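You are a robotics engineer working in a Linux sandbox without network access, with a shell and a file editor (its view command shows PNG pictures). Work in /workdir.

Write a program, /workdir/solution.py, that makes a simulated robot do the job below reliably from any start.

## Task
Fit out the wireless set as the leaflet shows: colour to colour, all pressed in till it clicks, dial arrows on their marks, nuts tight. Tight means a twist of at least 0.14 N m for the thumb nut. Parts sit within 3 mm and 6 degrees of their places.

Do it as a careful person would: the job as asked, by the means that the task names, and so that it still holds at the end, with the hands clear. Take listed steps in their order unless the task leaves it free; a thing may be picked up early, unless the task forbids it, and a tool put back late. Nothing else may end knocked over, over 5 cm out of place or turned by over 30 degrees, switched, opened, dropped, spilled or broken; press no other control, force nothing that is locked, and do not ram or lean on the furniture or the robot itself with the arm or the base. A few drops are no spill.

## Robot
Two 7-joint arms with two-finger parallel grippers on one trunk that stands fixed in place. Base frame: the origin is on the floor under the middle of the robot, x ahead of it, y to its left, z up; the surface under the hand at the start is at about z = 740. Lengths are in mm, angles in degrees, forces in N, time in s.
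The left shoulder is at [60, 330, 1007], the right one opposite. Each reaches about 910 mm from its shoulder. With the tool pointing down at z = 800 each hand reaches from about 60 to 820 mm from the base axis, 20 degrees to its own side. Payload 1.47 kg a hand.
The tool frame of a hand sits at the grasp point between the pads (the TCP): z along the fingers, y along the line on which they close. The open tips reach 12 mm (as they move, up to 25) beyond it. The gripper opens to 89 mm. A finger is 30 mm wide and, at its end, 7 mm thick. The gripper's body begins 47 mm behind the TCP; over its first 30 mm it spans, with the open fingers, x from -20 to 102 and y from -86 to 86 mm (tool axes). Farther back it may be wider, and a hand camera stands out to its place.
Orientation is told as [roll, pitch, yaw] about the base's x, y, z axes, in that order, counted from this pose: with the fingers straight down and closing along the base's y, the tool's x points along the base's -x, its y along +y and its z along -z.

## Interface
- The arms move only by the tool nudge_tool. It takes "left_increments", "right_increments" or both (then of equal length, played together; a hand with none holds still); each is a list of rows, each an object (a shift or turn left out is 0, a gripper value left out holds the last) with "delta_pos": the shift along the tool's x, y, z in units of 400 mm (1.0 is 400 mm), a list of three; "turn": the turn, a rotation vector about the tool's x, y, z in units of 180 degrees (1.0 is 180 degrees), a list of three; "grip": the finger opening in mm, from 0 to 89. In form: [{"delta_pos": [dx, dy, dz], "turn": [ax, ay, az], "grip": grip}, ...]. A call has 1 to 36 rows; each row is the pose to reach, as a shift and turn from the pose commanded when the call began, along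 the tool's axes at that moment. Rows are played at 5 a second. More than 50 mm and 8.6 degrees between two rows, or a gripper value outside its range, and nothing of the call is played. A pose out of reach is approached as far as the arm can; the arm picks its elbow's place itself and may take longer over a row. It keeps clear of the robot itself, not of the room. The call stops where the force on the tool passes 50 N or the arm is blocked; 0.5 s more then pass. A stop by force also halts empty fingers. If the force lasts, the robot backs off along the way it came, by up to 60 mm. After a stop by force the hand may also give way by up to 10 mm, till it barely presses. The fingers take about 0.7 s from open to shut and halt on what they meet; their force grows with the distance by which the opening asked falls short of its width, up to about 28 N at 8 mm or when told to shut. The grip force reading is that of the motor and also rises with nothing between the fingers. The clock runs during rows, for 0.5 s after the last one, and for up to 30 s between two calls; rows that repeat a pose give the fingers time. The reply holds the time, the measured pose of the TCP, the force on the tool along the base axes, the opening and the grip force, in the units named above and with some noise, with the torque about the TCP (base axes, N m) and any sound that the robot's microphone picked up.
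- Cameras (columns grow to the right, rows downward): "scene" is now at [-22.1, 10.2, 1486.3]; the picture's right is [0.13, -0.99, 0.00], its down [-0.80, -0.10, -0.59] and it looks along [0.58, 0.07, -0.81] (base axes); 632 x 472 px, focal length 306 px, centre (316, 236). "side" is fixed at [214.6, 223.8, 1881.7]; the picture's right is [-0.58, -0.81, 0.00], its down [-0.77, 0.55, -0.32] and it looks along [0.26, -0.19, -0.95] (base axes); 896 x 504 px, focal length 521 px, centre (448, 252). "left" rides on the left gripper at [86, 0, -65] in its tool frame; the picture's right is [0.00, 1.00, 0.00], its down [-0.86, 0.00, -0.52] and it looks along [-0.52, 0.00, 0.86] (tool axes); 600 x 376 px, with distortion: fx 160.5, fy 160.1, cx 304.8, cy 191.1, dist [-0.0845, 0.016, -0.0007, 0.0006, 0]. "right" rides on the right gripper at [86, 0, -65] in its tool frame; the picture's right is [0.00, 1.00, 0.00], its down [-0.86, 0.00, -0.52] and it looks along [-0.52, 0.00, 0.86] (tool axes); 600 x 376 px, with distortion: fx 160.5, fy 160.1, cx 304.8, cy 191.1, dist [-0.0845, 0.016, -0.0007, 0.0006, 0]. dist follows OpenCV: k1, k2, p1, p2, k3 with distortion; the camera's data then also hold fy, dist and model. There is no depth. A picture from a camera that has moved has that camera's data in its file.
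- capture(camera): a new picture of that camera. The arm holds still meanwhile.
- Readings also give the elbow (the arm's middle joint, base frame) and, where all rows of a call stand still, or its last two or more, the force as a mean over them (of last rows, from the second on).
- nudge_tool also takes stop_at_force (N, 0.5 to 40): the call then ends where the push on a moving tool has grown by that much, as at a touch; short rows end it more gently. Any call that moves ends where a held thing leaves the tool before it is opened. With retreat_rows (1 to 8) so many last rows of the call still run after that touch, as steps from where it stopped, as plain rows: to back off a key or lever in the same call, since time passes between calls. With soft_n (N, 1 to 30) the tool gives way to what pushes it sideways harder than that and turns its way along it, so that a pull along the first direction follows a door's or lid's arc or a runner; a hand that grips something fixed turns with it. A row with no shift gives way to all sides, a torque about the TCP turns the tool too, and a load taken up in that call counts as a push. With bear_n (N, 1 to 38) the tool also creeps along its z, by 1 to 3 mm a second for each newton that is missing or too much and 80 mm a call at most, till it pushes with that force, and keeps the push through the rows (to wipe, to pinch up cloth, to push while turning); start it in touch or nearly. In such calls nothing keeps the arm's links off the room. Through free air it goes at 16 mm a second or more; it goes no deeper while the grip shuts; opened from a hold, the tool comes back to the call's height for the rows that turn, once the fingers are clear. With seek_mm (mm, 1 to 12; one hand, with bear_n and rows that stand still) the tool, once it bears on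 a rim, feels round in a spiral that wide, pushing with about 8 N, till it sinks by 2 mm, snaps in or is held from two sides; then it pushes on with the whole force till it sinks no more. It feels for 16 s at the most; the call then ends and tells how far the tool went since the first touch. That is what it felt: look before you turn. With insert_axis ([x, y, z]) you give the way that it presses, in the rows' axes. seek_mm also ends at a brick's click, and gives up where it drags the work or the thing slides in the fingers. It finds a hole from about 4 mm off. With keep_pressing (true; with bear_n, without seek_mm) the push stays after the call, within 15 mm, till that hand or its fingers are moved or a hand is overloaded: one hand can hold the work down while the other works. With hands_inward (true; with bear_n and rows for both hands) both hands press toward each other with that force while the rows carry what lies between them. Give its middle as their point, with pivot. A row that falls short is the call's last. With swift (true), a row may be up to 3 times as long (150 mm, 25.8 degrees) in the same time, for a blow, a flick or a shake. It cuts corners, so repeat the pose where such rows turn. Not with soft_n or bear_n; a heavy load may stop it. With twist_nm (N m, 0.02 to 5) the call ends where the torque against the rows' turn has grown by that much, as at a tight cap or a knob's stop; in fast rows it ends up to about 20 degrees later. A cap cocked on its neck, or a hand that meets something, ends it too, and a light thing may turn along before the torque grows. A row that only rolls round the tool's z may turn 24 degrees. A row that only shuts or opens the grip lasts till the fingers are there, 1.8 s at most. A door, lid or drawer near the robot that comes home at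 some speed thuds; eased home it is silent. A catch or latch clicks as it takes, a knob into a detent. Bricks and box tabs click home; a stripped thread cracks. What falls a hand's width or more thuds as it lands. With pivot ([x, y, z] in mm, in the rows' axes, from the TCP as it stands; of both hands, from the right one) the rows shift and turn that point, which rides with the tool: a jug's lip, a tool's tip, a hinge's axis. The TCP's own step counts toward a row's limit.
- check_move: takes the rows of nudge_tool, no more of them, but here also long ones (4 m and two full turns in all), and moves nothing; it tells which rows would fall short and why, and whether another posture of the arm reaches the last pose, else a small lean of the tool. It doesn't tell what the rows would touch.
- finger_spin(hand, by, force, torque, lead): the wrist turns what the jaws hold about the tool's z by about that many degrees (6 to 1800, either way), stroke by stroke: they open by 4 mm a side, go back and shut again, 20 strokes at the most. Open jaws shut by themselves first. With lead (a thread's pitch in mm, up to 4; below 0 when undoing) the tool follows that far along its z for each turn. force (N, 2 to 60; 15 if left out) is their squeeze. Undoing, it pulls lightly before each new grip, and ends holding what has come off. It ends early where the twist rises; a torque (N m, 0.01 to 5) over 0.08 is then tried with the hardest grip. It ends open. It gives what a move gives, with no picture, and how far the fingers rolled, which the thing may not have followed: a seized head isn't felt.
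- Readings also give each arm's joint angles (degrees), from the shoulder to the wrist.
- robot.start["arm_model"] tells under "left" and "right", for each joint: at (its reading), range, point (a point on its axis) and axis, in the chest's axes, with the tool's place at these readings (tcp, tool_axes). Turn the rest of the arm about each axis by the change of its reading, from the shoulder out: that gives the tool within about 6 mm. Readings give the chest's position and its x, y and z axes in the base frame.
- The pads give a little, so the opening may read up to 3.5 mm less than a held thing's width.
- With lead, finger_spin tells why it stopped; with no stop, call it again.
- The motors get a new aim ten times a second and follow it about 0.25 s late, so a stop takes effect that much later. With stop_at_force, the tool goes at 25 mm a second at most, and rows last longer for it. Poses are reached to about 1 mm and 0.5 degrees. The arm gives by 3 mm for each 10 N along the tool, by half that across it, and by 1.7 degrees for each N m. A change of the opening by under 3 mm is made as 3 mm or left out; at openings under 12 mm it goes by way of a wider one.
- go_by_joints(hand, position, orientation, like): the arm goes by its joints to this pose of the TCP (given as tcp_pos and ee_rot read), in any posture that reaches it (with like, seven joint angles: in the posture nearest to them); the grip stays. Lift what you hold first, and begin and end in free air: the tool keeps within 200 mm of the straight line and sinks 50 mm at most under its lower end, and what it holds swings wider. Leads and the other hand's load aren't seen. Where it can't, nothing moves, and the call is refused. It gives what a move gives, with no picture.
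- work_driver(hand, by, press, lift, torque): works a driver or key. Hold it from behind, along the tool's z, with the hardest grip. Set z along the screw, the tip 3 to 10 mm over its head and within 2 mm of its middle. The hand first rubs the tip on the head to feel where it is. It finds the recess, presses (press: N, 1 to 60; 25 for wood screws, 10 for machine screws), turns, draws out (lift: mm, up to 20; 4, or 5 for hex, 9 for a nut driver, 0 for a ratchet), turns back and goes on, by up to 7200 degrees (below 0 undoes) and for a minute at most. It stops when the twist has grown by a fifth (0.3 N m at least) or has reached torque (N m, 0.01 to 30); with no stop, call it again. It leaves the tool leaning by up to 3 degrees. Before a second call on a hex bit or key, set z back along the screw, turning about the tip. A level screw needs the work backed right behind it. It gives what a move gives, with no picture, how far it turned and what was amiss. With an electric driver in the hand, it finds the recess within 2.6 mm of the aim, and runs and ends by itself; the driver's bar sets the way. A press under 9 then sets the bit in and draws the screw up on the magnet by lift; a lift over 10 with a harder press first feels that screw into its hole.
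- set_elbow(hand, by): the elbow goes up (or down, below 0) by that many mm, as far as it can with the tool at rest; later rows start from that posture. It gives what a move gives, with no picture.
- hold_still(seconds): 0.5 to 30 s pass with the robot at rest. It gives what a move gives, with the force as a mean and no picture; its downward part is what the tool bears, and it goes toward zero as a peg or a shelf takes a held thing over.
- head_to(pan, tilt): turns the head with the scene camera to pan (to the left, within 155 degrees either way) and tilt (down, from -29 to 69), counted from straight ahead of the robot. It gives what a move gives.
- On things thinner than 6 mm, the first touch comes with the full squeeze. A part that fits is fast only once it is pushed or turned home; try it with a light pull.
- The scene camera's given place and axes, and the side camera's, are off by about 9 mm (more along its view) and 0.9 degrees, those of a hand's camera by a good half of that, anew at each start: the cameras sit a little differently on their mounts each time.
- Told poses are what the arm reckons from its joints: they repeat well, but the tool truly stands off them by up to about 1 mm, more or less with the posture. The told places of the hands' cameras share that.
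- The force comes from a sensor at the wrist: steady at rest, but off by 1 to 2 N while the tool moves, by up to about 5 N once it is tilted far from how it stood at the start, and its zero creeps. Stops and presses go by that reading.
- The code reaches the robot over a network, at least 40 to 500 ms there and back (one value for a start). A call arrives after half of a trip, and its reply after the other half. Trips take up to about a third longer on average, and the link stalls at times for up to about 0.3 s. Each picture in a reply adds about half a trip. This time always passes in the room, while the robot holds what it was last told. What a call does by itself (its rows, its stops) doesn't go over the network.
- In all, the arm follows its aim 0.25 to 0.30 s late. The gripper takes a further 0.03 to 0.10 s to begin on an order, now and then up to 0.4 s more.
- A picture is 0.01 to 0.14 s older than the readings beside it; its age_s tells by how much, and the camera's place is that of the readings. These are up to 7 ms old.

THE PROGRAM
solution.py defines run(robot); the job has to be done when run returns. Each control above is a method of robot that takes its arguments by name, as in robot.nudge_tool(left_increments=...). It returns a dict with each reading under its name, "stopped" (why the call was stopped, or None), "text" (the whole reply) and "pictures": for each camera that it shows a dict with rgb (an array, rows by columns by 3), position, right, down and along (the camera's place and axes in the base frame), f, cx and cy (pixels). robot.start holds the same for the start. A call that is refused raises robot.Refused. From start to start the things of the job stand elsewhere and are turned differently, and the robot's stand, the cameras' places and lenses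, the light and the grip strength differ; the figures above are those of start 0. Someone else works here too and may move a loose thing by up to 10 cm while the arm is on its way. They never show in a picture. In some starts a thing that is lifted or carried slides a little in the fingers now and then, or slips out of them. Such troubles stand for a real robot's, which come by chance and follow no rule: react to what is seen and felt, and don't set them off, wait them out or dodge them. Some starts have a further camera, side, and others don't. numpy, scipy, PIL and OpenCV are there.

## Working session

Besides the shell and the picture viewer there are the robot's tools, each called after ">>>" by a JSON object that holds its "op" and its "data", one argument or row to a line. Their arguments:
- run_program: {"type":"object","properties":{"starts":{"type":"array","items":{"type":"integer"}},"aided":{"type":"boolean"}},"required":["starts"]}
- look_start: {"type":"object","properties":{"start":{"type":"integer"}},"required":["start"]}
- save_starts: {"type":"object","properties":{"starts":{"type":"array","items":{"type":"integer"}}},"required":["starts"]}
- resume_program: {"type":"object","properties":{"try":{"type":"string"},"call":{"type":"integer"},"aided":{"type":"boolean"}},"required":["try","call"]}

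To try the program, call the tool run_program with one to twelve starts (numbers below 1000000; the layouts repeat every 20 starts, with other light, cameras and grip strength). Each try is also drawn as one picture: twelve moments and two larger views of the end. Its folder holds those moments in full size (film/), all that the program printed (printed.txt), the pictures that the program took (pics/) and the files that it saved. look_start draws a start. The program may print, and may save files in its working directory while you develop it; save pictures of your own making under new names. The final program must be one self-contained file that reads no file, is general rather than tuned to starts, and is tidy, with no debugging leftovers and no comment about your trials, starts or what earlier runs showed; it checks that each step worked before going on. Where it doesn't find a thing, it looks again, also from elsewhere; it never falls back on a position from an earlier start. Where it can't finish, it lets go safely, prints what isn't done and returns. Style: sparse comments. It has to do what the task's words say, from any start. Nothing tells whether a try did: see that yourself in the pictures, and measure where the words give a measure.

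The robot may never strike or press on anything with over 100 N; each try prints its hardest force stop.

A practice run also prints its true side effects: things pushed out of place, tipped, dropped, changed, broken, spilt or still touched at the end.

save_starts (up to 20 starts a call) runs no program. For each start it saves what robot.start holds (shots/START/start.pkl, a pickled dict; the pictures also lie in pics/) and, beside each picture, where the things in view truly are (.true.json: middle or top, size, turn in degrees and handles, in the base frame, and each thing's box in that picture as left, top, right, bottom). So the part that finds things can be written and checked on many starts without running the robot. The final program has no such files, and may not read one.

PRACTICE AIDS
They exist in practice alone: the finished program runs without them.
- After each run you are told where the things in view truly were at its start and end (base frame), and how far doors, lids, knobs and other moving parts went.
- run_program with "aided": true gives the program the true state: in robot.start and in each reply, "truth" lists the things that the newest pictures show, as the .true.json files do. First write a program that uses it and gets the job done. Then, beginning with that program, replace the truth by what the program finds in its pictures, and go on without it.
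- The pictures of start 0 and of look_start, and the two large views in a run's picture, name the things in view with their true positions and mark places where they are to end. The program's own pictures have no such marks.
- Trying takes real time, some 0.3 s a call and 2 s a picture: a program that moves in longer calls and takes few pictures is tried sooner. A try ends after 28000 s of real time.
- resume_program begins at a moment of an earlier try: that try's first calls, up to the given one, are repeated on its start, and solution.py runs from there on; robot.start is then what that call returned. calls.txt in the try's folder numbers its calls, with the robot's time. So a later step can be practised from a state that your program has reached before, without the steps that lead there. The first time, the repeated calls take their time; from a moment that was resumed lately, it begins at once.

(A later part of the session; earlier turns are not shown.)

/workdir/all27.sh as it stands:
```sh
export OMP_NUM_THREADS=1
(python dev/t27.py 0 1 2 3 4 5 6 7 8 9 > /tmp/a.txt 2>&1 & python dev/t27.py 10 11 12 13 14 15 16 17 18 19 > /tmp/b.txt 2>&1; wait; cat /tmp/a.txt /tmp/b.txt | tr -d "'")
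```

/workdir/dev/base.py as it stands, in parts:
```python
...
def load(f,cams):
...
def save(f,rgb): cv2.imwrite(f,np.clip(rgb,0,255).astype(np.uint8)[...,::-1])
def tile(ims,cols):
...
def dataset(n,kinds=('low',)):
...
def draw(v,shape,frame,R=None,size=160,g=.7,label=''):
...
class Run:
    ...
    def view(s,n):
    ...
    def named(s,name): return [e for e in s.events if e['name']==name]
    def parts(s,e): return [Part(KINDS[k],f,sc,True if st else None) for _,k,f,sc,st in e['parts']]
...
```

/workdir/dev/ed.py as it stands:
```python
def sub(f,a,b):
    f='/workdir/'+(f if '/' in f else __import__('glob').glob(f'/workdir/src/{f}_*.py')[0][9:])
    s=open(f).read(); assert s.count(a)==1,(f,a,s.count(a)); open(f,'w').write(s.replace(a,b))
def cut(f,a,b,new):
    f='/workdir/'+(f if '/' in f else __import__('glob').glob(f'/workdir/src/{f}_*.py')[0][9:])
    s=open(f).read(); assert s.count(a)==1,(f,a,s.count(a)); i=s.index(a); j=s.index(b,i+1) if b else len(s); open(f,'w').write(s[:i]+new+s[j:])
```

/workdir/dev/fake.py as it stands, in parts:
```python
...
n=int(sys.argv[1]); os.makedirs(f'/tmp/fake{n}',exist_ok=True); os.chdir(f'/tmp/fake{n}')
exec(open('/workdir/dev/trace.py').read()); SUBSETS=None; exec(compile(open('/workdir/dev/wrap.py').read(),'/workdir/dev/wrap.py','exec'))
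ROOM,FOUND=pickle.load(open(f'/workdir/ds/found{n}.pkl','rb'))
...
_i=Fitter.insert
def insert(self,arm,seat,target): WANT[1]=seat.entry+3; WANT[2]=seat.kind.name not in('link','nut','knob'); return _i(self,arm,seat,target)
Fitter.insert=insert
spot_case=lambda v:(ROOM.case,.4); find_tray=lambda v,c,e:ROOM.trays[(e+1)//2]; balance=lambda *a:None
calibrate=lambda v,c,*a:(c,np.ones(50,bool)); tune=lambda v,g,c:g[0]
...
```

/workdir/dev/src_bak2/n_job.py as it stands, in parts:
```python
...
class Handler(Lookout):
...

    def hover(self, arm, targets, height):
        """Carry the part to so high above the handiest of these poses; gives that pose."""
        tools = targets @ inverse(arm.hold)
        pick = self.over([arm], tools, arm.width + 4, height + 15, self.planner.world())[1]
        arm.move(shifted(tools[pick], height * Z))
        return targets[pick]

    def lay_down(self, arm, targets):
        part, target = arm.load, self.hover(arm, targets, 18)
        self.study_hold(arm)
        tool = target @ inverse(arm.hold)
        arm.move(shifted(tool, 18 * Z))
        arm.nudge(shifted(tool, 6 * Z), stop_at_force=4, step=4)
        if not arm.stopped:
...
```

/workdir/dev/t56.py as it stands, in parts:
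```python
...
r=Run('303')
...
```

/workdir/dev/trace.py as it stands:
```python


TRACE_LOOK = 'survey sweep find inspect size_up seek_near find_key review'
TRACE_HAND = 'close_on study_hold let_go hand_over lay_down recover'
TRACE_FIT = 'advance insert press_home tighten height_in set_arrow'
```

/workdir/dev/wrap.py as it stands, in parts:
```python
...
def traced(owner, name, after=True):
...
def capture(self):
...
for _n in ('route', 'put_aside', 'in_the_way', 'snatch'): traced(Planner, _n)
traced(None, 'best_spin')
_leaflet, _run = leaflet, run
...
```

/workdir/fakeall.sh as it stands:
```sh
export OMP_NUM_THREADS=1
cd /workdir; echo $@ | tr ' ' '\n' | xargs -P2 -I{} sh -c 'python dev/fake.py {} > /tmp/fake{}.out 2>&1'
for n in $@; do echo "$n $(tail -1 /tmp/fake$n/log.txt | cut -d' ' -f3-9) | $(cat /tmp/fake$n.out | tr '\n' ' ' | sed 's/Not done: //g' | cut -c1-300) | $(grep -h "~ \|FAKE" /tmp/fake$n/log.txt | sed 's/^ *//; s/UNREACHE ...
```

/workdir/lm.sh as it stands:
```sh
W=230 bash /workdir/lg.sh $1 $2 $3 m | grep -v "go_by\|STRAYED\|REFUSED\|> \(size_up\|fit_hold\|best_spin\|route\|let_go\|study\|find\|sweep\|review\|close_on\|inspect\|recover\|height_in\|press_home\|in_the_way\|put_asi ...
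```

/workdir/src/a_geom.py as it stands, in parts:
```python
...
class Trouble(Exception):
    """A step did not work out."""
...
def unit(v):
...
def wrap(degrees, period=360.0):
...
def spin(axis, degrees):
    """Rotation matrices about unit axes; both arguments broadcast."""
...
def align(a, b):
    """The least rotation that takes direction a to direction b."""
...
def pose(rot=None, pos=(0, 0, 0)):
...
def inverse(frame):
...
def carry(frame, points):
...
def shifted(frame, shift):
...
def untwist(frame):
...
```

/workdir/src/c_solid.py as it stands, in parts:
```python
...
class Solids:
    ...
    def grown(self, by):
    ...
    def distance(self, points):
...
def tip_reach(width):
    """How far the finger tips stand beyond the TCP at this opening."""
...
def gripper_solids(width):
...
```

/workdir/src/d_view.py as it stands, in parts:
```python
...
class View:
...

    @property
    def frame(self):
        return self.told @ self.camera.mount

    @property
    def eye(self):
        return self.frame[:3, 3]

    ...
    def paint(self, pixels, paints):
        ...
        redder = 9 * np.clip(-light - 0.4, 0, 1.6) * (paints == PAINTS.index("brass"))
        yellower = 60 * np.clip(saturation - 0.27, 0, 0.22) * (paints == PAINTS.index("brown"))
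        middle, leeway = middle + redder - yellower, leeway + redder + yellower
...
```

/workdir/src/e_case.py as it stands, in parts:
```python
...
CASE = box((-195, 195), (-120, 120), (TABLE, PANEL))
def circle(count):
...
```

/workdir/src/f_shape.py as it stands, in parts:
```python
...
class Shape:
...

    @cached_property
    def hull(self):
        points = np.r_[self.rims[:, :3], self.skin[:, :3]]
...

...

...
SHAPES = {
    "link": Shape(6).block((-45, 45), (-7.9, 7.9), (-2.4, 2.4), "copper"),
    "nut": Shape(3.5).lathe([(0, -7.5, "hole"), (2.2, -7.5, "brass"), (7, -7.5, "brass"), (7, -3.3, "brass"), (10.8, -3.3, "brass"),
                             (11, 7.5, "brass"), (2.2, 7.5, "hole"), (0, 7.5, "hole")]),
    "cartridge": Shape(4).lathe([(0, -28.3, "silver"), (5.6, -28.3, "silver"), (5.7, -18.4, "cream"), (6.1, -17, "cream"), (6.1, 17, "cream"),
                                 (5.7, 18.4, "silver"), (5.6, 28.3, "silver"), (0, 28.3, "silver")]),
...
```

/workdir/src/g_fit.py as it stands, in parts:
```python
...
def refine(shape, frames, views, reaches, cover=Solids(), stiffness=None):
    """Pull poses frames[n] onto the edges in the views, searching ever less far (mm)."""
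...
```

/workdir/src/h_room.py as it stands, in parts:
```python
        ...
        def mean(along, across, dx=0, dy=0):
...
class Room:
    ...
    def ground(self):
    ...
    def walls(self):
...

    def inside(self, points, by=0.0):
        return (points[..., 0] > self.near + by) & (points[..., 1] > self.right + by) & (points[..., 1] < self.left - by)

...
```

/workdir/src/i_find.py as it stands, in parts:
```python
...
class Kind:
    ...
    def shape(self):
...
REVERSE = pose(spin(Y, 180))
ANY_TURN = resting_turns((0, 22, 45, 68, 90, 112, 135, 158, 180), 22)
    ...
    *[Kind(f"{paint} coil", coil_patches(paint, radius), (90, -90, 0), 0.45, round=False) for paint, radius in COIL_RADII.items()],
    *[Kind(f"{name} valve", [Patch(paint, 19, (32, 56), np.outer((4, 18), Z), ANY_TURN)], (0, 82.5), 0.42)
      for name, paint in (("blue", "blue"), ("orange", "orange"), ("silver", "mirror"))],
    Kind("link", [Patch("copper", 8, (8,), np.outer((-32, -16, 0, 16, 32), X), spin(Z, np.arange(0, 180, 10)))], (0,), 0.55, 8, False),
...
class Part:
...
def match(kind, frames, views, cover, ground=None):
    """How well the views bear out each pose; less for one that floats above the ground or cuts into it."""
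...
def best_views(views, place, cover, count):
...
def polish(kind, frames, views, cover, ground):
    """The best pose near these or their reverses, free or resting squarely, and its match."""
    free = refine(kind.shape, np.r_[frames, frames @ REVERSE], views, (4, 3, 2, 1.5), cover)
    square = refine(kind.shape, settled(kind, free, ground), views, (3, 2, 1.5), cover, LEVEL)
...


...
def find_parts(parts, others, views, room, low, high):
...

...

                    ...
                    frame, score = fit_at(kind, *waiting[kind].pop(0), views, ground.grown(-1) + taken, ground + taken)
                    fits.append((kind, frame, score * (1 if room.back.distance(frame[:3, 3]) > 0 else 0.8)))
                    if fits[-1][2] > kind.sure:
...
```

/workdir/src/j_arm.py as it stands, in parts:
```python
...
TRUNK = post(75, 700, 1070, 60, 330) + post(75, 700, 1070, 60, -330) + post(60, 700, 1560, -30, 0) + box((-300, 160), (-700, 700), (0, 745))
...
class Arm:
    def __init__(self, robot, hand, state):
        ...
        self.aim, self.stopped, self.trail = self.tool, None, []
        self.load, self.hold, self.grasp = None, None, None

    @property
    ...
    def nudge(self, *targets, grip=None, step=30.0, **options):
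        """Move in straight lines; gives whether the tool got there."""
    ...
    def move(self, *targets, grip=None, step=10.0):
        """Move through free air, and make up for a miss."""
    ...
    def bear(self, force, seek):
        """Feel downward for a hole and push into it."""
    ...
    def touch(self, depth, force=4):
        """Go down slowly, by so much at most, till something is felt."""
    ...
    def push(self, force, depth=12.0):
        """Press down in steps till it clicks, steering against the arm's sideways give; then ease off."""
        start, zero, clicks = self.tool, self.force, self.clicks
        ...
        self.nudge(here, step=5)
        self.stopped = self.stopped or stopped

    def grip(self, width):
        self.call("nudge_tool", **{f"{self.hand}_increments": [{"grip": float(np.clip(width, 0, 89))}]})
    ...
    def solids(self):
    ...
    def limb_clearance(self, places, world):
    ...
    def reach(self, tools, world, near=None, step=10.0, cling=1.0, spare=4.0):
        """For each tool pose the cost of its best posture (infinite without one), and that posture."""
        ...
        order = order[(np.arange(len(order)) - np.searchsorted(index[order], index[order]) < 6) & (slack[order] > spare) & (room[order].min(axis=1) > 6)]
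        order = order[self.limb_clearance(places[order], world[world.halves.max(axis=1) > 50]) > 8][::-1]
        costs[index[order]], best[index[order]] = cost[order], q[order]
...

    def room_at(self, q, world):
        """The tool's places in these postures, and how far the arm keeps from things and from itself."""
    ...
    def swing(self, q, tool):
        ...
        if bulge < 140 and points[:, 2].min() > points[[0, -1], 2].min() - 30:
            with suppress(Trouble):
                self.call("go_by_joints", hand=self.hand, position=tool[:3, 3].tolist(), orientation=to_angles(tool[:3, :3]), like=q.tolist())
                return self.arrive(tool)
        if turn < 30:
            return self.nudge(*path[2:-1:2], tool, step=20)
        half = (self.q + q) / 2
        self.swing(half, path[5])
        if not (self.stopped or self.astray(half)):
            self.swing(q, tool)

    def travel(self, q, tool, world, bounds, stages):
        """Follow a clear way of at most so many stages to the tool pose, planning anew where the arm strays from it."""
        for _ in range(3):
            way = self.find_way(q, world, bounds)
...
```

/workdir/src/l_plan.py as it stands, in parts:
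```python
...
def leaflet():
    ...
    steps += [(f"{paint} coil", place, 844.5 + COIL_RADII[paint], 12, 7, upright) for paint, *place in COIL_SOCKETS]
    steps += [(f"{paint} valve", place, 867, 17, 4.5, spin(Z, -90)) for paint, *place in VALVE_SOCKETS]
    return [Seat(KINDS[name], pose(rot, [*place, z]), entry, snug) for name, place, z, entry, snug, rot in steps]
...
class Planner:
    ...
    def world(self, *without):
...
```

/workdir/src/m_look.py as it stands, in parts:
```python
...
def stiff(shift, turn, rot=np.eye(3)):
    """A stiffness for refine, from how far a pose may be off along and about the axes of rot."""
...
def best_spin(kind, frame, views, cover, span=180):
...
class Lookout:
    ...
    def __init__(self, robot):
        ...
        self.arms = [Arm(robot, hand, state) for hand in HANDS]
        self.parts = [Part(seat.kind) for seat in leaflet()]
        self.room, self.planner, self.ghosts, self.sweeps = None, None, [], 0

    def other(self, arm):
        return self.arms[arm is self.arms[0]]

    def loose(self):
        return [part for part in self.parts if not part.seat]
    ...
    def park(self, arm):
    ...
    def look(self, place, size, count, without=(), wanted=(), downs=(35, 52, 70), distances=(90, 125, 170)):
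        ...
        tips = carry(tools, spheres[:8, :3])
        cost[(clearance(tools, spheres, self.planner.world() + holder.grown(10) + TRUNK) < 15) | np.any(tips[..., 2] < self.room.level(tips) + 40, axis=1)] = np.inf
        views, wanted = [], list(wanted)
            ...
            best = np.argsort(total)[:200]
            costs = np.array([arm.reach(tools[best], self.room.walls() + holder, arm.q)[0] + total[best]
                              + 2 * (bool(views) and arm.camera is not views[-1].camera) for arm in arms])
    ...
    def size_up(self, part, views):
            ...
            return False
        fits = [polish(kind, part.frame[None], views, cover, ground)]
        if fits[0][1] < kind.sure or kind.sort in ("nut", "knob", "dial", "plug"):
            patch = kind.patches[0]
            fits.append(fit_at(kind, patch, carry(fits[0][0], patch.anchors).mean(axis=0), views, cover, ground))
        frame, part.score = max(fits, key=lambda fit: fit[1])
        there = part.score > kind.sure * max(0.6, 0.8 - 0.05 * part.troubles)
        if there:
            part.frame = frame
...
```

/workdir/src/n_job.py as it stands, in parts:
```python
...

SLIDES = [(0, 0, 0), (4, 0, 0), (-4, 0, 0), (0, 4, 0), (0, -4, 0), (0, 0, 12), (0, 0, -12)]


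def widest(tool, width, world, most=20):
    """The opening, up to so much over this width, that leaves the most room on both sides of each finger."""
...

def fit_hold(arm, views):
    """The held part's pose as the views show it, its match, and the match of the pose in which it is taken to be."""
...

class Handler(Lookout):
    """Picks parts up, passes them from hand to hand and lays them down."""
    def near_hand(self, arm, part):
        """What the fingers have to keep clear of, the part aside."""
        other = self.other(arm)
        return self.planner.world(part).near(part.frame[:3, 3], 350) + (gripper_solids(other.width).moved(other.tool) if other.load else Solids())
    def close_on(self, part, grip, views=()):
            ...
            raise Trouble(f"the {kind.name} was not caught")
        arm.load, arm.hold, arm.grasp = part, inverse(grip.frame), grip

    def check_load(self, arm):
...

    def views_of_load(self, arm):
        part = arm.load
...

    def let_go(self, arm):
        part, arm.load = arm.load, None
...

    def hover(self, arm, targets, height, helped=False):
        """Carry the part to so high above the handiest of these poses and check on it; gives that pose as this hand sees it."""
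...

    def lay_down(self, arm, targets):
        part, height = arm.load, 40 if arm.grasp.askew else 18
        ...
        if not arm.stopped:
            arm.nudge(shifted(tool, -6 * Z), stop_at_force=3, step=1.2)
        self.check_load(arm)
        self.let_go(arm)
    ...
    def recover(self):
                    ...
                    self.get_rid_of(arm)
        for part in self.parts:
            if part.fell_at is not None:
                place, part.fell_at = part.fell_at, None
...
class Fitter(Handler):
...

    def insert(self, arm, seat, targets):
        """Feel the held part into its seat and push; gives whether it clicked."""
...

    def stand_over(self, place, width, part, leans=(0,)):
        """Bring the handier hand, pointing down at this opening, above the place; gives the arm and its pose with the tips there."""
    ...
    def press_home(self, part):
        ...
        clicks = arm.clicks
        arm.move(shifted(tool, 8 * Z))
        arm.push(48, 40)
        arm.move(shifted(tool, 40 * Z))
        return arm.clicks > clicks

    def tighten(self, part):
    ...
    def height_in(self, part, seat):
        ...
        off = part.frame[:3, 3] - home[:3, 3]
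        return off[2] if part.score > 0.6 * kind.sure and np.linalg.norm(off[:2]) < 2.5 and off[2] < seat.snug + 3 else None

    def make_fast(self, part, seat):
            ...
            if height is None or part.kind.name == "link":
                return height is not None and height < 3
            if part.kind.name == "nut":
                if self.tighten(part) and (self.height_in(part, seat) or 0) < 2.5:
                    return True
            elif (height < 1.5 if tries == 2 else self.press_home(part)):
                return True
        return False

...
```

```bash
cd /workdir && python - <<'EOF'
exec(open('/workdir/dev/ed.py').read())
# arms
sub('j','''        self.load, self.hold, self.grasp = None, None, None
''','''        self.load, self.hold, self.grasp, self.other = None, None, None, None
''')
sub('j','''        order = order[self.limb_clearance(places[order], world[world.halves.max(axis=1) > 50]) > 8][::-1]''',
'''        order = order[self.limb_clearance(places[order], world[(world.halves.max(axis=1) > 50) | (world.frames[:, 2, 3] > 920)]) > 8][::-1]''')
sub('j','''        if turn < 30:
            return self.nudge(*path[2:-1:2], tool, step=20)
''','''        if turn < 30:
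            before, after = self.room_at(np.array([self.q, q]), self.other.solids())[1]
            if after < min(before, 70):
                raise Trouble("the arms would come too close")
            return self.nudge(*path[2:-1:2], tool, step=20, stop_at_force=8)
''')
import re,glob
for f in ('m','n'):
    p=glob.glob(f'/workdir/src/{f}_*.py')[0]; s=open(p).read()
    s=s.replace('''    def other(self, arm):
        return self.arms[arm is self.arms[0]]

''','').replace('self.other(arm)','arm.other'); open(p,'w').write(s)
sub('m','''        self.parts = [Part(seat.kind) for seat in leaflet()]
''','''        self.arms[0].other, self.arms[1].other = self.arms[::-1]
        self.parts = [Part(seat.kind) for seat in leaflet()]
''')
sub('m','holder.grown(10) + TRUNK','holder.grown(25) + TRUNK')
sub('m','self.room.walls() + holder, arm.q)','self.room.walls() + holder.grown(30), arm.q)')
sub('m','''        frame, part.score = max(fits, key=lambda fit: fit[1])
''','''        frame, part.score = max(fits, key=lambda fit: fit[1])
        part.score *= self.room.belief(frame[:3, 3])
''')
sub('i','''score * (1 if room.back.distance(frame[:3, 3]) > 0 else 0.8)))''','''score * room.belief(frame[:3, 3])))''')
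sub('h','''    def inside(self, points, by=0.0):''','''    def belief(self, place):
        """How far a match counts at this place: the leaflet's pictures look like parts."""
        return 1.0 if self.back.distance(place) > 0 else 0.7

    def inside(self, points, by=0.0):''')
sub('m','''        fits = [polish(kind, part.frame[None], views, cover, ground)]
''','''        fits = [polish(kind, part.frame[None], views, cover, ground)]
        if kind.sort == "coil":
            fits.append(polish(kind, fits[0][0] @ pose(spin(X, np.arange(20, 360, 20))), views, cover, ground))
''')
cut('n','SLIDES =','def widest','')
cut('n','def fit_hold','class Handler','''def slips(arm):
    """Holds into which the load may have slid or turned between the pads."""
    skin = carry(arm.hold, arm.load.kind.shape.skin[:, :3])
    off_pads = np.abs(skin - (0, 0, tip_reach(arm.width) - 18)) - (15, 0, 18)
    pivot = pose(pos=skin[np.argsort(np.maximum(off_pads[:, ::2], 0).sum(axis=1) - off_pads[:, 1])[:8]].mean(axis=0))
    slides = pose(pos=np.array([(0, 0, 0), (4, 0, 0), (-4, 0, 0), (0, 0, 4), (0, 0, -4), (0, 0, 9)]))
    holds = np.r_[slides, pivot @ pose(spin(Y, np.outer((-1, 1), (12, 25, 45, 70)).ravel())) @ inverse(pivot)] @ arm.hold
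    return np.r_[holds, arm.hold @ pose(spin(X, np.outer((-1, 1), (20, 40)).ravel()))] if arm.load.kind.sort == "coil" else holds


def fit_hold(arm, views):
    """The held part's pose as the views show it, its match, and the match of the pose in which it is taken to be."""
    kind, cover, starts = arm.load.kind, gripper_solids(arm.width).grown(0.5).moved(arm.tool), arm.tool @ slips(arm)
    frames = np.r_[refine(kind.shape, starts[:1], views, (2, 1.5, 1), cover, stiff(0.4, 0.5)),
                   refine(kind.shape, starts, views, (4, 3, 2, 1.5, 1), cover, stiff((2, 0.5, 2), (0.5, 4, 0.5), arm.tool[:3, :3]))]
    scores = match(kind, frames, views, cover)
    return frames[scores.argmax()], scores.max(), scores[0]


def squared(kind, hold, width):
    """The hold that shutting fingers make of one that is askew."""
    axis, pads = hold[:3, 2 if kind.round else 0], pose(pos=[0, hold[1, 3], tip_reach(width) - 8])
    hold = pads @ pose(align(axis, unit(axis * (1, 0, 1)))) @ inverse(pads) @ hold
    return shifted(hold, -hold[1, 3] * Y)


''')
sub('n','''        arm.load, arm.hold, arm.grasp = part, inverse(grip.frame), grip
''','''        arm.load, arm.grasp = part, grip
        arm.hold = squared(kind, inverse(grip.frame), arm.width) if grip.askew else inverse(grip.frame)
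''')
cut('n','    def views_of_load','    def let_go','''    def show_hold(self, arm):
        """Hold the load out for the other hand's camera, and correct the hold where the pictures plainly call for it."""
        part, kind = arm.load, arm.load.kind
        tools = pose(spin(Z, np.arange(0, 360, 30)) @ arm.tool[:3, :3], self.middle())
        self.go(arm, tools[arm.reach(tools, self.world(arm), arm.q)[0].argmin()])
        self.check_load(arm)
        views = self.look(part.frame[:3, 3], kind.size, 2, wanted=[0.3 * Z - arm.side * Y], downs=(5, 25, 45), distances=(110, 145, 190))
        self.park(arm.other)
        frame, best, kept = fit_hold(arm, views + [arm.capture()])
        if views and best > max(0.7 * kind.sure, 1.15 * kept):
            arm.hold, part.frame = inverse(arm.tool) @ frame, frame
        if views and best > 0.9 * kind.sure and arm.grasp.askew:
            arm.grasp.askew, arm.grasp.width = False, arm.width + 1

    def study_hold(self, arm):
        """Check how the part sits in the fingers; gives the case's frame as this hand sees it."""
        self.check_load(arm)
        part, kind, views = arm.load, arm.load.kind, [arm.capture()]
        case = self.follow_case(views)[0] if CASE.moved(self.room.case).distance(part.frame[:3, 3]) < 100 else self.room.case
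        frame, best, kept = fit_hold(arm, views)
        moved = np.abs(untwist(inverse(part.frame) @ frame))
        if best < 0.4 * kind.sure or (best > 1.2 * kept and (moved[:3].max() > 4.5 or moved[3:].max() > 10)):
            with suppress(Trouble):
                self.show_hold(arm)
            if not arm.load:
                raise Trouble(f"the {kind.name} slipped out")
        elif kind.name == "dial":
            frame, plainness = best_spin(kind, part.frame, views, self.cover(part), 25)
            arm.hold = inverse(arm.tool) @ frame if plainness > 0.33 else arm.hold
        return case

''')
cut('n','    def hover','    def lay_down','''    def hover(self, arm, targets, height):
        """Carry the part to so high above the handiest of these poses and check on it; gives that pose as this hand sees it."""
        case = None
        for _ in range(2):
            tools = targets @ inverse(arm.hold)
            pick = self.over([arm], tools, arm.width + 4, height + 15, self.planner.world())[1]
            arm.move(shifted(tools[pick], height * Z))
            case = self.study_hold(arm) if case is None else case
            if np.abs(untwist(inverse(shifted(targets[pick], height * Z)) @ arm.tool @ arm.hold)).max() < 8:
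                break
        return case @ inverse(self.room.case) @ targets[pick]

''')
sub('n','''            arm.nudge(shifted(tool, -6 * Z), stop_at_force=3, step=1.2)
''','''            arm.touch(12, 3)
''')
cut('n','''            with suppress(Trouble):
                self.check_load(arm)
            with suppress(Trouble):
                if arm.load and arm.other.load:''','        for part in self.parts:\n            if part.fell_at','''            with suppress(Trouble):
                self.check_load(arm)
            with suppress(Trouble):
                if arm.load and arm.other.load:
                    self.let_go(arm)
                if arm.load:
                    arm.nudge(shifted(arm.aim, 25 * Z), step=6)
                    self.check_load(arm)
                    self.show_hold(arm)
            with suppress(Trouble):
                if arm.load:
                    self.get_rid_of(arm)
''')
cut('n','    def insert','    def stand_over','''    def feel_in(self, arm, seat, home, trial):
        """Feel round for the seat with the held part; gives whether it entered."""
        tool = home @ inverse(arm.hold)
        arm.move(shifted(tool, (seat.entry + 3) * Z), step=6)
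        arm.bear(12 if seat.snaps else 10, 3 + min(trial, 2))
        self.check_load(arm)
        off = (arm.tool - tool)[:3, 3]
        return -6 < off[2] < seat.snug and np.linalg.norm(off[:2]) < 3.8 + 0.6 * trial

    def key_in(self, arm, seat, home):
        """Lower the held valve at several places till its base enters, then at several turns till its key does; gives whether both did."""
        def height_at(place, turn, start):
            tool = home @ pose(spin(Z, turn), place) @ inverse(arm.hold)
            arm.move(shifted(arm.tool, (start + (tool - arm.tool)[2, 3]) * Z), shifted(tool, start * Z), step=5)
            arm.touch(start + 5, 5)
            self.check_load(arm)
            return (arm.tool - tool)[2, 3]

        for place in np.r_[[0 * Z], circle(6) * 2.3]:
            heights = [height_at(place, 0, seat.entry + 6)]
            if heights[0] < 11.5:
                for turn in (7, -7, 0, 14, -14, 21, -21):
                    if heights[-1] >= max(seat.snug, max(heights) - 2.3):
                        heights.append(height_at(place, turn, heights[0] + 6))
                return heights[-1] < max(seat.snug, max(heights) - 2.3)
        return False

    def insert(self, arm, seat, targets):
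        """Bring the held part into its seat and push; gives whether it clicked."""
        kind, clicks = seat.kind, arm.clicks
        slides = (0, 1.6, -1.6, 0, 0) if kind.name == "cartridge" else (0, 0, 0)
        for trial, slide in enumerate(slides):
            if trial and not slide:
                self.show_hold(arm)
            if not slide:
                target = self.hover(arm, targets, seat.entry + 12)
            home = target @ pose(pos=slide * Z)
            arm.move(shifted(home @ inverse(arm.hold), (seat.entry + 12) * Z), step=6)
            entered = self.key_in(arm, seat, home) if kind.sort == "valve" else self.feel_in(arm, seat, home, trial)
            if entered and seat.snaps and arm.clicks == clicks:
                sunk = arm.push(42)
                self.check_load(arm)
                entered = kind.sort not in ("cartridge", "valve") or sunk > 7 or trial + 1 == len(slides)
            if entered or arm.clicks > clicks:
                return arm.clicks > clicks
            arm.move(shifted(arm.tool, (seat.entry + 12 + home[2, 3] - arm.load.frame[2, 3]) * Z), step=6)
        raise Trouble(f"the {kind.name} did not go in")

''')
sub('n','''        arm.move(shifted(tool, 8 * Z))
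        arm.push(48, 40)
''','''        arm.move(shifted(tool, 8 * Z))
        arm.touch(18)
        if arm.stopped and arm.clicks == clicks:
            arm.push(44)
''')
sub('n','''part.score > 0.6 * kind.sure and np.linalg.norm(off[:2]) < 2.5''','''part.score > 0.75 * kind.sure and np.linalg.norm(off[:2]) < 2.5''')
sub('n','''                return height is not None and height < 3
''','''                return height is not None
''')
sub('n','''            elif (height < 1.5 if tries == 2 else self.press_home(part)):
                return True
''','''            elif tries == 2:
                return height < 1.5 and part.score > part.kind.sure and part.kind.sort != "valve"
            elif self.press_home(part):
                return True
''')
sub('j','''then ease off."""''','''gives how far the tool sank."""''')
sub('j','''        self.stopped = self.stopped or stopped
''','''        self.stopped = self.stopped or stopped
        return sunk
''')
sub('l','867, 17, 4.5,','867, 17, 5.3,')
sub('dev/wrap.py',"> 4000:","> 5500:")
open('/workdir/dev/trace.py','w').write('''

TRACE_LOOK = 'survey sweep find inspect size_up seek_near find_key review'
TRACE_HAND = 'close_on study_hold show_hold let_go hand_over lay_down recover'
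TRACE_FIT = 'advance insert key_in feel_in press_home tighten height_in set_arrow'
''')
sub('dev/wrap.py',"traced(None, 'best_spin')","traced(None, 'best_spin'); traced(Arm, 'push')")
EOF
cat /tmp/all27.txt; grep -n "def align" -A3 src/a_geom.py; grep -n "def circle" -A3 src/*.py
```

```text
0 0 12 [-blue plug] low [(orange valve, 0.35)]
1 0 7 [nut e4 a144 t180/46 s0.57, dial e2 a17 t0/16 s0.49, silver valve e2 a3 t83/83 s0.46] low []
2 0 7 [silver valve e2 a2 t82/83 s0.53] low []
3 0 9 [cream coil e3 a170 t90/90 s0.54, silver valve e2 a5 t83/83 s0.56] low []
4 0 11 [knob e92 a35 t34/0 s0.40, silver valve e4 a1 t83/83 s0.38] low [(knob, 0.4), (orange valve, 0.33)]
5 0 8 [-orange valve, silver valve e3 a7 t82/83 s0.58] low []
6 0 6 [knob e2 a7 t0/0 s0.69, silver valve e2 a4 t83/83 s0.57] low []
7 0 10 [yellow plug e2 a2 t89/89 s0.48, green coil e3 a3 t0/0 s0.42, cream coil e688 a18 t20/0 s0.42] low [(yellow plug, 0.48), (silver valve, 0.3)]
8 0 7 [silver valve e2 a5 t83/83 s0.49] low []
9 0 6 [silver valve e2 a4 t83/83 s0.58] low []
10 0 7 [cream coil e644 a63 t25/39 s0.51, silver valve e2 a3 t103/101 s0.61] low []
11 0 9 [knob e2 a83 t90/90 s0.72] low []
12 0 10 [green coil e12 a1 t0/0 s0.30, silver valve e2 a1 t82/83 s0.59] low [(green coil, 0.3), (silver valve, 0.37)]
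13 0 7 [-nut, nut e144 a1 t0/0 s0.71, silver valve e2 a4 t83/83 s0.54] low []
14 0 8 [nut e1 a84 t46/46 s0.68] low []
15 0 8 [knob e245 a180 t180/0 s0.64] low [(knob, 0.41)]
16 0 8 [link e1 a8 t0/0 s0.72, nut e1 a177 t0/180 s0.73, yellow plug e10 a178 t89/89 s0.57, silver valve e3 a6 t83/83 s0.60] low []
17 0 8 [-yellow plug] low []
18 0 9 [nut e1 a175 t0/180 s0.73, silver valve e3 a6 t83/83 s0.48] low []
19 0 11 [cream coil e637 a39 t21/30 s0.48, silver valve e254 a55 t102/83 s0.54] low [(dial, 0.38), (yellow plug, 0.49)]
58:def align(a, b):
59-    """The least rotation that takes direction a to direction b."""
60-    return spin(unit(np.cross(a, b) + 1e-9 * X), angle_between(a, b))
61-
src/e_case.py:24:def circle(count):
src/e_case.py-25-    angles = np.linspace(0, 2 * np.pi, count, endpoint=False)
src/e_case.py-26-    return np.c_[np.cos(angles), np.sin(angles), np.zeros(count)]
src/e_case.py-27-
```

```bash
cd /workdir && cat > dev/t76.py <<'EOF'
exec(open('/workdir/dev/base.py').read())
for n in range(20):
    (_,A),(room,B)=pickle.load(open(f'/tmp/oldfound/found{n}.pkl','rb')),pickle.load(open(f'ds/found{n}.pkl','rb')); out=[]
    def miss(P,Q,tag):
        for k,f,s in P:
            if f is not None and not any(k==k2 and g is not None and np.linalg.norm(f[:3,3]-g[:3,3])<8 for k2,g,_ in Q): out.append(f'{tag} {k} {f[:3,3].round().astype(int)} {s:.2f} b{room.belief(f[:3,3])}')
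    miss(A,B,'old'); miss(B,A,'new')
    print(n,out,'valves',[round(float(s),2) for k,f,s in B if 'valve' in k],[ (f[:3,3].round().astype(int).tolist(),room.belief(f[:3,3])) for k,f,s in B if k=='cream coil' and n in(7,10,19)])
EOF
python dev/t76.py | tr -d "'"
```

```text
0 [old silver valve [603 558 759] 0.46 b1.0, old orange valve [698 326 774] 0.43 b1.0, new silver valve [601 552 764] 0.39 b1.0, new orange valve [695 334 774] 0.35 b1.0] valves [0.46, 0.59, 0.39, 0.35] []
1 [] valves [0.46, 0.73, 0.59, 0.69] []
2 [] valves [0.59, 0.69, 0.53, 0.49] []
3 [] valves [0.6, 0.69, 0.56, 0.66] []
4 [] valves [0.58, 0.56, 0.38, 0.33] []
5 [] valves [0.57, 0.75, 0.58, 0.0] []
6 [] valves [0.57, 0.59, 0.5, 0.47] []
7 [old cream coil [635 404 802] 0.42 b1.0, old silver valve [531 756 759] 0.40 b1.0, old orange valve [444 687 759] 0.57 b1.0, new cream coil [638 648 790] 0.42 b1.0, new silver valve [ 651 -190  770] 0.30 b1.0, new orange valve [492 707 759] 0.44 b1.0] valves [0.61, 0.42, 0.3, 0.44] [([638, 648, 790], 1.0)]
8 [] valves [0.49, 0.68, 0.54, 0.64] []
9 [] valves [0.42, 0.59, 0.58, 0.53] []
10 [old cream coil [ 650 -185  783] 0.46 b1.0, old silver valve [630 481 775] 0.45 b1.0, new cream coil [739 454 785] 0.51 b1.0, new silver valve [627 477 765] 0.61 b1.0] valves [0.61, 0.54, 0.63, 0.53] [([739, 454, 785], 1.0)]
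11 [old orange valve [678 664 759] 0.33 b1.0, new orange valve [670 666 759] 0.39 b1.0] valves [0.52, 0.67, 0.5, 0.39] []
12 [old green coil [ 540 -130  805] 0.41 b1.0, new green coil [ 527 -136  805] 0.30 b1.0] valves [0.59, 0.6, 0.37, 0.55] []
13 [old nut [492 565 768] 0.58 b1.0] valves [0.54, 0.72, 0.54, 0.51] []
14 [old orange valve [695 393 762] 0.53 b1.0, new silver valve [649 552 806] 0.43 b1.0, new orange valve [661 396 760] 0.48 b1.0] valves [0.56, 0.66, 0.43, 0.48] []
15 [] valves [0.52, 0.58, 0.44, 0.4] []
16 [new silver valve [601 453 803] 0.48 b1.0] valves [0.6, 0.4, 0.48, 0.5] []
17 [] valves [0.47, 0.56, 0.49, 0.55] []
18 [] valves [0.48, 0.53, 0.48, 0.5] []
19 [old silver valve [496 434 775] 0.47 b1.0, new silver valve [640 -77 759] 0.40 b1.0] valves [0.54, 0.64, 0.4, 0.58] [([790, 548, 780], 1.0)]
```

```bash
cd /workdir && cat > dev/t77.py <<'EOF'
exec(open('/workdir/dev/base.py').read())
ims=[]
for spec in sys.argv[1:]:
    n,i=map(int,spec.split(':')); V,F,T=dataset(n,('low',))
    for src in (f'/tmp/oldfound/found{n}.pkl',f'ds/found{n}.pkl'):
        room,P=pickle.load(open(src,'rb')); k,f,s=P[i]
        vs=best_views(V,f[:3,3],room.ground().grown(-1),3) if f is not None else []
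        row=[draw(v,SHAPES[k],f,R=75,size=180,label=f'{n} {k} {s:.2f}') for v in vs]; ims+=row+[np.zeros((180,180,3),np.uint8)]*(3-len(row))
save('/tmp/a.png',tile(ims,6))
EOF
python dev/t77.py 7:17 7:16 14:17 0:17 19:16 10:13
```

```text
(no output)
```

View /tmp/a.png

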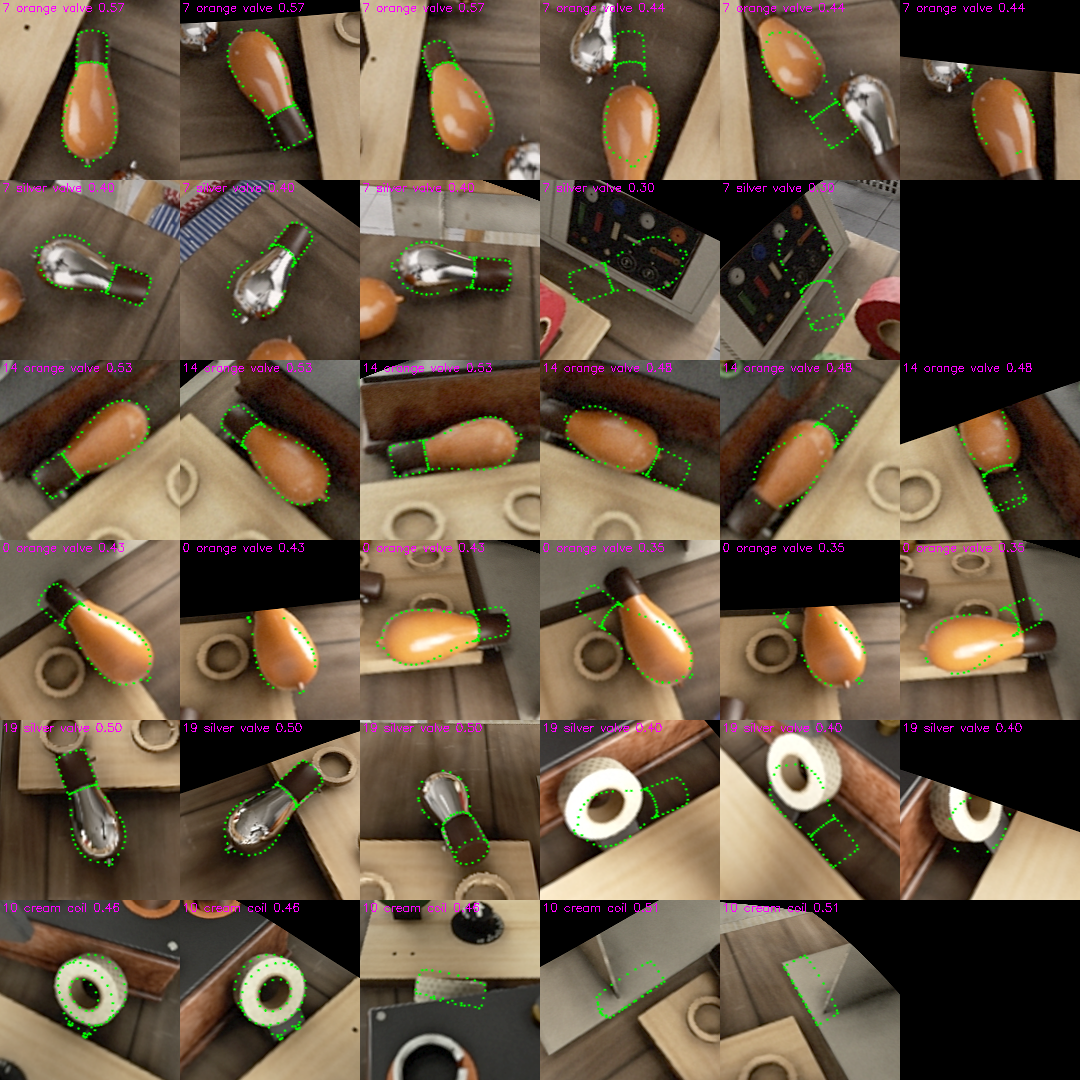

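```bash
cd /workdir && python - <<'EOF'
exec(open('/workdir/dev/ed.py').read())
sub('d','60 * np.clip(saturation - 0.27, 0, 0.22)','110 * np.clip(saturation - 0.36, 0, 0.12)')
sub('i','''    @cached_property
    def grasps(self):''','''    @property
    def flip(self):
        """The half turn that swaps the part's ends and keeps its patch in place."""
        return shifted(REVERSE, 2 * np.mean(self.patches[0].anchors, axis=0))

    @cached_property
    def grasps(self):''')
sub('i','''np.outer((4, 18), Z), ANY_TURN)], (0, 82.5), 0.42)
      for name, paint in (("blue", "blue"), ("orange", "orange"), ("silver", "mirror"))],''','''np.outer((4 + extra / 2, 18 + extra), Z), ANY_TURN)], (0, 82.5), 0.46)
      for name, paint, extra in (("blue", "blue", 0), ("orange", "orange", 12), ("silver", "mirror", 0))],''')
sub('i','np.r_[frames, frames @ REVERSE], views, (4, 3, 2, 1.5), cover)','np.r_[frames, frames @ kind.flip], views, (4, 3, 2, 1.5), cover)')
EOF
python dev/t74.py "[(1,-18,.3,.3,12.9)]"; bash all27.sh > /tmp/all27.txt; sed 's/silver valve e[23] a[0-9] t[0-9/]* s0.[0-9]*,\? \?//' /tmp/all27.txt | grep -v "\[\] low \[\]"; python dev/t76.py | tr -d "'" | grep -v "^[0-9]* \[\]"
```

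```text
1 -18 0.3 0.3 12.9 lying xy 1.34/2.0 ax 0.6 s 0.40/0.46/0.50 | stand xy 0.96/1.5 ax 0.5 s 0.48/0.52/0.57 |
0 0 9 [-blue plug] low []
1 0 9 [nut e3 a36 t0/46 s0.56, dial e2 a17 t0/16 s0.49, ] low [(silver valve, 0.39)]
3 0 9 [cream coil e3 a170 t90/90 s0.54, ] low []
4 0 10 [knob e92 a35 t34/0 s0.40, ] low [(knob, 0.4), (silver valve, 0.38)]
6 0 6 [knob e2 a7 t0/0 s0.69, ] low []
7 0 7 [yellow plug e2 a2 t89/89 s0.48, green coil e3 a3 t0/0 s0.42, cream coil e688 a18 t20/0 s0.42] low [(yellow plug, 0.48), (blue valve, 0.4)]
10 0 6 [cream coil e644 a63 t25/39 s0.51, ] low []
11 0 7 [knob e2 a83 t90/90 s0.72] low []
12 0 9 [green coil e12 a1 t0/0 s0.30, ] low [(green coil, 0.3), (silver valve, 0.36)]
14 0 10 [nut e1 a84 t46/46 s0.68, ] low []
15 0 10 [] low [(knob, 0.39), (orange valve, 0.4)]
16 0 9 [link e1 a8 t0/0 s0.72, nut e1 a177 t0/180 s0.73, yellow plug e10 a178 t89/89 s0.58, ] low [(blue valve, 0.4)]
17 0 10 [-yellow plug] low []
18 0 8 [nut e1 a175 t0/180 s0.73, ] low []
19 0 10 [cream coil e637 a39 t21/30 s0.48, silver valve e254 a55 t102/83 s0.54] low [(dial, 0.38), (silver valve, 0.36)]
4 [old orange valve [447 556 774] 0.31 b1.0, new orange valve [476 527 775] 0.59 b1.0] valves [0.58, 0.56, 0.38, 0.59] []
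5 [new orange valve [467 422 775] 0.46 b1.0] valves [0.55, 0.75, 0.57, 0.46] []
7 [old cream coil [635 404 802] 0.42 b1.0, new cream coil [638 648 790] 0.42 b1.0] valves [0.6, 0.4, 0.49, 0.58] [([638, 648, 790], 1.0)]
10 [old cream coil [ 650 -185  783] 0.46 b1.0, old silver valve [630 481 775] 0.45 b1.0, new cream coil [739 454 785] 0.51 b1.0, new silver valve [627 478 765] 0.60 b1.0] valves [0.6, 0.54, 0.59, 0.53] [([739, 454, 785], 1.0)]
11 [old orange valve [678 664 759] 0.33 b1.0, new orange valve [638 659 759] 0.56 b1.0] valves [0.5, 0.66, 0.49, 0.56] []
12 [old green coil [ 540 -130  805] 0.41 b1.0, new green coil [ 527 -136  805] 0.30 b1.0] valves [0.56, 0.59, 0.36, 0.54] []
14 [new silver valve [649 552 806] 0.43 b1.0] valves [0.5, 0.65, 0.43, 0.61] []
15 [old knob [753 677 752] 0.41 b0.7, new knob [691 -74 767] 0.39 b1.0] valves [0.52, 0.58, 0.44, 0.4] []
16 [new silver valve [598 452 810] 0.44 b1.0] valves [0.58, 0.4, 0.44, 0.52] []
19 [old silver valve [496 434 775] 0.47 b1.0, new silver valve [640 -76 760] 0.36 b1.0] valves [0.54, 0.64, 0.36, 0.58] [([790, 548, 780], 1.0)]
```

```bash
cd /workdir && python - <<'EOF'
exec(open('/workdir/dev/ed.py').read())
sub('dev/fake.py','spot_case=lambda','''def touch(self,depth,force=4): self.nudge(shifted(self.aim,-(depth-8.5)*Z)); self.stopped='force'
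def push(self,force): self.state['clicks']+=1; return 4
Arm.touch,Arm.push=touch,push
spot_case=lambda''')
sub('dev/fake.py',"not in('link','nut','knob')","not in('link','nut','knob','dial')")
EOF
cat fakeall.sh; bash fakeall.sh 0 7 11 14 2>&1 | cut -c1-220 | tail -40; grep -h "< route" /tmp/fake{0,7,11,14}/log.txt | grep "828\. \]" | cut -c1-140
```

```text
export OMP_NUM_THREADS=1
cd /workdir; echo $@ | tr ' ' '\n' | xargs -P2 -I{} sh -c 'python dev/fake.py {} > /tmp/fake{}.out 2>&1'
for n in $@; do echo "$n $(tail -1 /tmp/fake$n/log.txt | cut -d' ' -f3-9) | $(cat /tmp/fake$n.out | tr '\n' ' ' | sed 's/Not done: //g' | cut -c1-300) | $(grep -h "~ \|FAKE" /tmp/fake$n/log.txt | sed 's/^ *//; s/UNREACHED.*//; s/~ //' | cut -c1-34 | sort | uniq -c | tr -s ' ' | tr '\n' ';')"; done
0 cpu 46 rss 199 t 1999.2796543184563 | blue plug  | 
7 cpu 56 rss 201 t 1744.4142550129138 |  |  12 FAKE ; 2 out of reach; 4 the knob was not caught;
11 cpu 43 rss 196 t 1499.394234182943 |  |  3 out of reach;
14 cpu 43 rss 209 t 1520.1468948654137 |  |  3 out of reach;
 < route move 1.7 ['grip right w12 [17.9 -0.  -0. ] z[-100    0    0] x178'] -> [502.9  75.1 828. ] z[  1 100   0] x-0 SEAT cpu 0.4
 < route move 1.9 ['grip left w12 [-21.4   0.   -0. ] z[100   0   0] x2'] -> [499.9 207.7 828. ] z[  1 100   0] x180 SEAT cpu 0.4
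 < route move 2.8 ['grip left w12 [20.7 -5.6 -0. ] z[-97  26   0] x166'] -> [649.7 159.7 828. ] z[  0 100   0] x-0 SEAT cpu 0.4
 < route move 2.8 ['grip left w12 [20.7 -5.6 -0. ] z[-97  26   0] x168'] -> [655.5 150.3 828. ] z[   0 -100    0] x-180 SEAT cpu 0.4
```

```bash
cd /workdir; f=runs/012_start400/log.txt; n=$(grep -n "> advance <blue plug" $f | head -1 | cut -d: -f1); C=170 bash lm.sh 012_start400 $n $((n+75)) | grep -v "^[0-9]*: *#" | head -24; echo; f=runs/012_start407/log.txt; grep -n "advance <yellow plug\|TROUBLE\|< snatch\|< route" $f | awk -F: -v n=$(grep -n "> advance <yellow plug" $f | head -1 | cut -d: -f1) '$1>=n' | head -32 | cut -c1-170
```

```text
1458:> advance <blue plug [552.6 260 746.6] z[-93 -36 11] x-129 s=0.51 > seat blue plug
1467:  < size_up False <blue plug [552.6 260 746.6] z[-93 -36 11] x-129 s=0.43 >
1472:  < size_up True <blue plug [551.9 255.6 746.9] z[-100 5 2] x-179 s=0.45 >
1474:  < size_up True <blue valve [559.6 275.9 759.1] z[99 0 13] x0 s=0.44 >
1475: < inspect [v1137 v1140 v1143 v1146 v1148] <blue plug [551.9 255.6 746.9] z[-100 5 2] x-179 s=0.45 >
1477: < route move inf [] -> None REST
1479: < in_the_way
1480: > snatch <blue plug [551.9 255.6 746.9] z[-100 5 2] x-179 s=0.45 >
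1481: < snatch [inf None]
1482: ~ the blue plug cant be taken
1483:! advance TROUBLE the blue plug cant be taken
1486:> advance <blue plug [551.9 255.6 746.9] z[-100 5 2] x-179 s=0.45 > seat blue plug
1493:  < size_up True <blue plug [552.2 255.4 747.4] z[-100 -1 2] x-99 s=0.47 >
1498:  < size_up True <blue plug [551.9 255.2 746.9] z[-100 2 2] x106 s=0.47 >
1500:  < size_up True <blue valve [560.3 275.5 759.1] z[99 -1 13] x0 s=0.44 >
1501: < inspect [v1150 v1152 v1155 v1158 v1160] <blue plug [551.9 255.2 746.9] z[-100 2 2] x106 s=0.47 >
1503: < route move inf [] -> None REST
1505: < in_the_way
1506: > snatch <blue plug [551.9 255.2 746.9] z[-100 2 2] x106 s=0.47 >
1507: < snatch [inf None]
1508: ~ the blue plug cant be taken
1509:! advance TROUBLE the blue plug cant be taken
1512:> advance <blue plug [551.9 255.2 746.9] z[-100 2 2] x106 s=0.47 > seat blue plug
1520:  < size_up True <blue plug [551.4 255.9 746.9] z[-100 5 2] x179 s=0.45 >

867:> advance <yellow plug [608.1 434.5 747.2] z[100  -8   2] x47 s=0.48 | T-off [-1.1 -0.5 -0.2] yaw=81.0 tilt=89> seat yellow plug
883: < route move inf [] -> None REST cpu 0.7
887: < snatch [inf None] cpu 1.1
889:! advance TROUBLE the yellow plug can't be taken
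892:> advance <yellow plug [607.7 434.3 748.1] z[ 99 -11   2] x52 s=0.48 | T-off [-0.7 -0.3 -1.1] yaw=81.0 tilt=89> seat yellow plug
907: < route move inf [] -> None REST cpu 0.1
911: < snatch [inf None] cpu 1.1
913:! advance TROUBLE the yellow plug can't be taken
916:> advance <yellow plug [608.1 434.5 747.4] z[ 99 -10   2] x49 s=0.47 | T-off [-1.1 -0.5 -0.4] yaw=81.0 tilt=89> seat yellow plug
931: < route move inf [] -> None REST cpu 0.1
935: < snatch [inf None] cpu 1.0
937:! advance TROUBLE the yellow plug can't be taken
1057:> advance <yellow plug [607.9 433.8 746.9] z[100  -8   2] x38 s=0.58 | T-off [-0.9  0.2  0.1] yaw=81.0 tilt=89> seat yellow plug
1075: < route move inf [] -> None REST cpu 0.1
1079: < snatch [11.30 grip left w38 [-23.6  10.3  -3.7] z[97 -4 22] x89] cpu 1.1
1092:! advance TROUBLE the yellow plug slipped out
1107:> advance <yellow plug [652.  471.4 746.9] z[-80 -60   2] x-173 s=0.48 | T-off [-0.  -0.4  3.1] yaw=130.0 tilt=89> seat yellow plug
1118: < route move inf [] -> None REST cpu 0.0
1122: < snatch [inf None] cpu 0.8
1124:! advance TROUBLE the yellow plug can't be taken
1127:> advance <yellow plug [655.7 471.8 746.9] z[-75 -66   2] x-170 s=0.50 | T-off [-3.7 -0.8  3.1] yaw=130.0 tilt=89> seat yellow plug
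1137: < route move inf [] -> None REST cpu 0.0
1141: < snatch [inf None] cpu 0.8
1143:! advance TROUBLE the yellow plug can't be taken
1204:> advance <yellow plug [651.6 471.1 750.2] z[-75 -66   6] x-156 s=0.51 | T-off [ 0.4 -0.1 -0.2] yaw=130.0 tilt=89> seat yellow plug
1213: < route move inf [] -> None REST cpu 0.0
1217: < snatch [inf None] cpu 0.8
1219:! advance TROUBLE the yellow plug can't be taken
1222:> advance <yellow plug [656.8 471.3 746.9] z[-77 -64   2] x171 s=0.51 | T-off [-4.8 -0.3  3.1] yaw=130.0 tilt=89> seat yellow plug
1229: < route move inf [] -> None REST cpu 0.0
1233: < snatch [inf None] cpu 0.9
1235:! advance TROUBLE the yellow plug can't be taken
```

```bash
cd /workdir && cat > dev/t78.py <<'EOF'
# scene round a part at an inspect event: RUN:call
exec(open('/workdir/dev/base.py').read())
ims=[]
for spec in sys.argv[1:]:
    run,n=spec.split(':'); r=Run(run); e=[e for e in r.named('size_up') if e['n1']>=int(n)][0]
    a=e.get('after',e['args'])[0]; f=a[2] if a[2] is not None else e['args'][0][2]; ns=[v[1] for v in e['args'][1] if v[0]=='view']
    row=[draw(r.view(k),SHAPES[a[1]],f,R=85,size=300,label=f'{run} v{k} {a[1]}') for k in ns[:4]]; ims+=row+[row[0]*0]*(4-len(row))
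save('/tmp/a.png',tile(ims,4))
EOF
grep -n "inspect \[" runs/012_start407/log.txt | grep "yellow" | cut -c1-70; python dev/t78.py 012_start400:1148 012_start407:$(grep "inspect \[" runs/012_start407/log.txt | grep yellow | sed -n 2p | sed 's/.* v\([0-9]*\)\].*/\1/') 012_start407:$(grep "inspect \[" runs/012_start407/log.txt | grep yellow | tail -1 | sed 's/.* v\([0-9]*\)\].*/\1/')
```

```text
91: < inspect [v110 v113 v115 v117 v120] <yellow plug [608.1 434.5 747
881: < inspect [v704 v707 v709 v711 v714] <yellow plug [607.7 434.3 74
905: < inspect [v716 v719 v721 v723 v726] <yellow plug [608.1 434.5 74
929: < inspect [v728 v731 v733 v735 v738] <yellow plug [607.9 434.5 74
1073: < inspect [v852 v855 v857 v859 v862] <yellow plug [607.8 434.5 7
1116: < inspect [v887 v889] <yellow plug [655.7 471.8 746.9] z[-75 -66
1135: < inspect [v891 v893] <yellow plug [658.4 468.7 746.9] z[-86 -51
1211: < inspect [v954] <yellow plug [656.8 471.3 746.9] z[-77 -64   2]
1227: < inspect [v956] <yellow plug [657.6 469.4 746.9] z[-83 -56   2]
1243: < inspect [v958] <yellow plug [657.9 469.4 746.9] z[-85 -53   2]
1324: < inspect [v1012 v1014 v1017] <yellow plug [656.5 471.2 746.9] z
```

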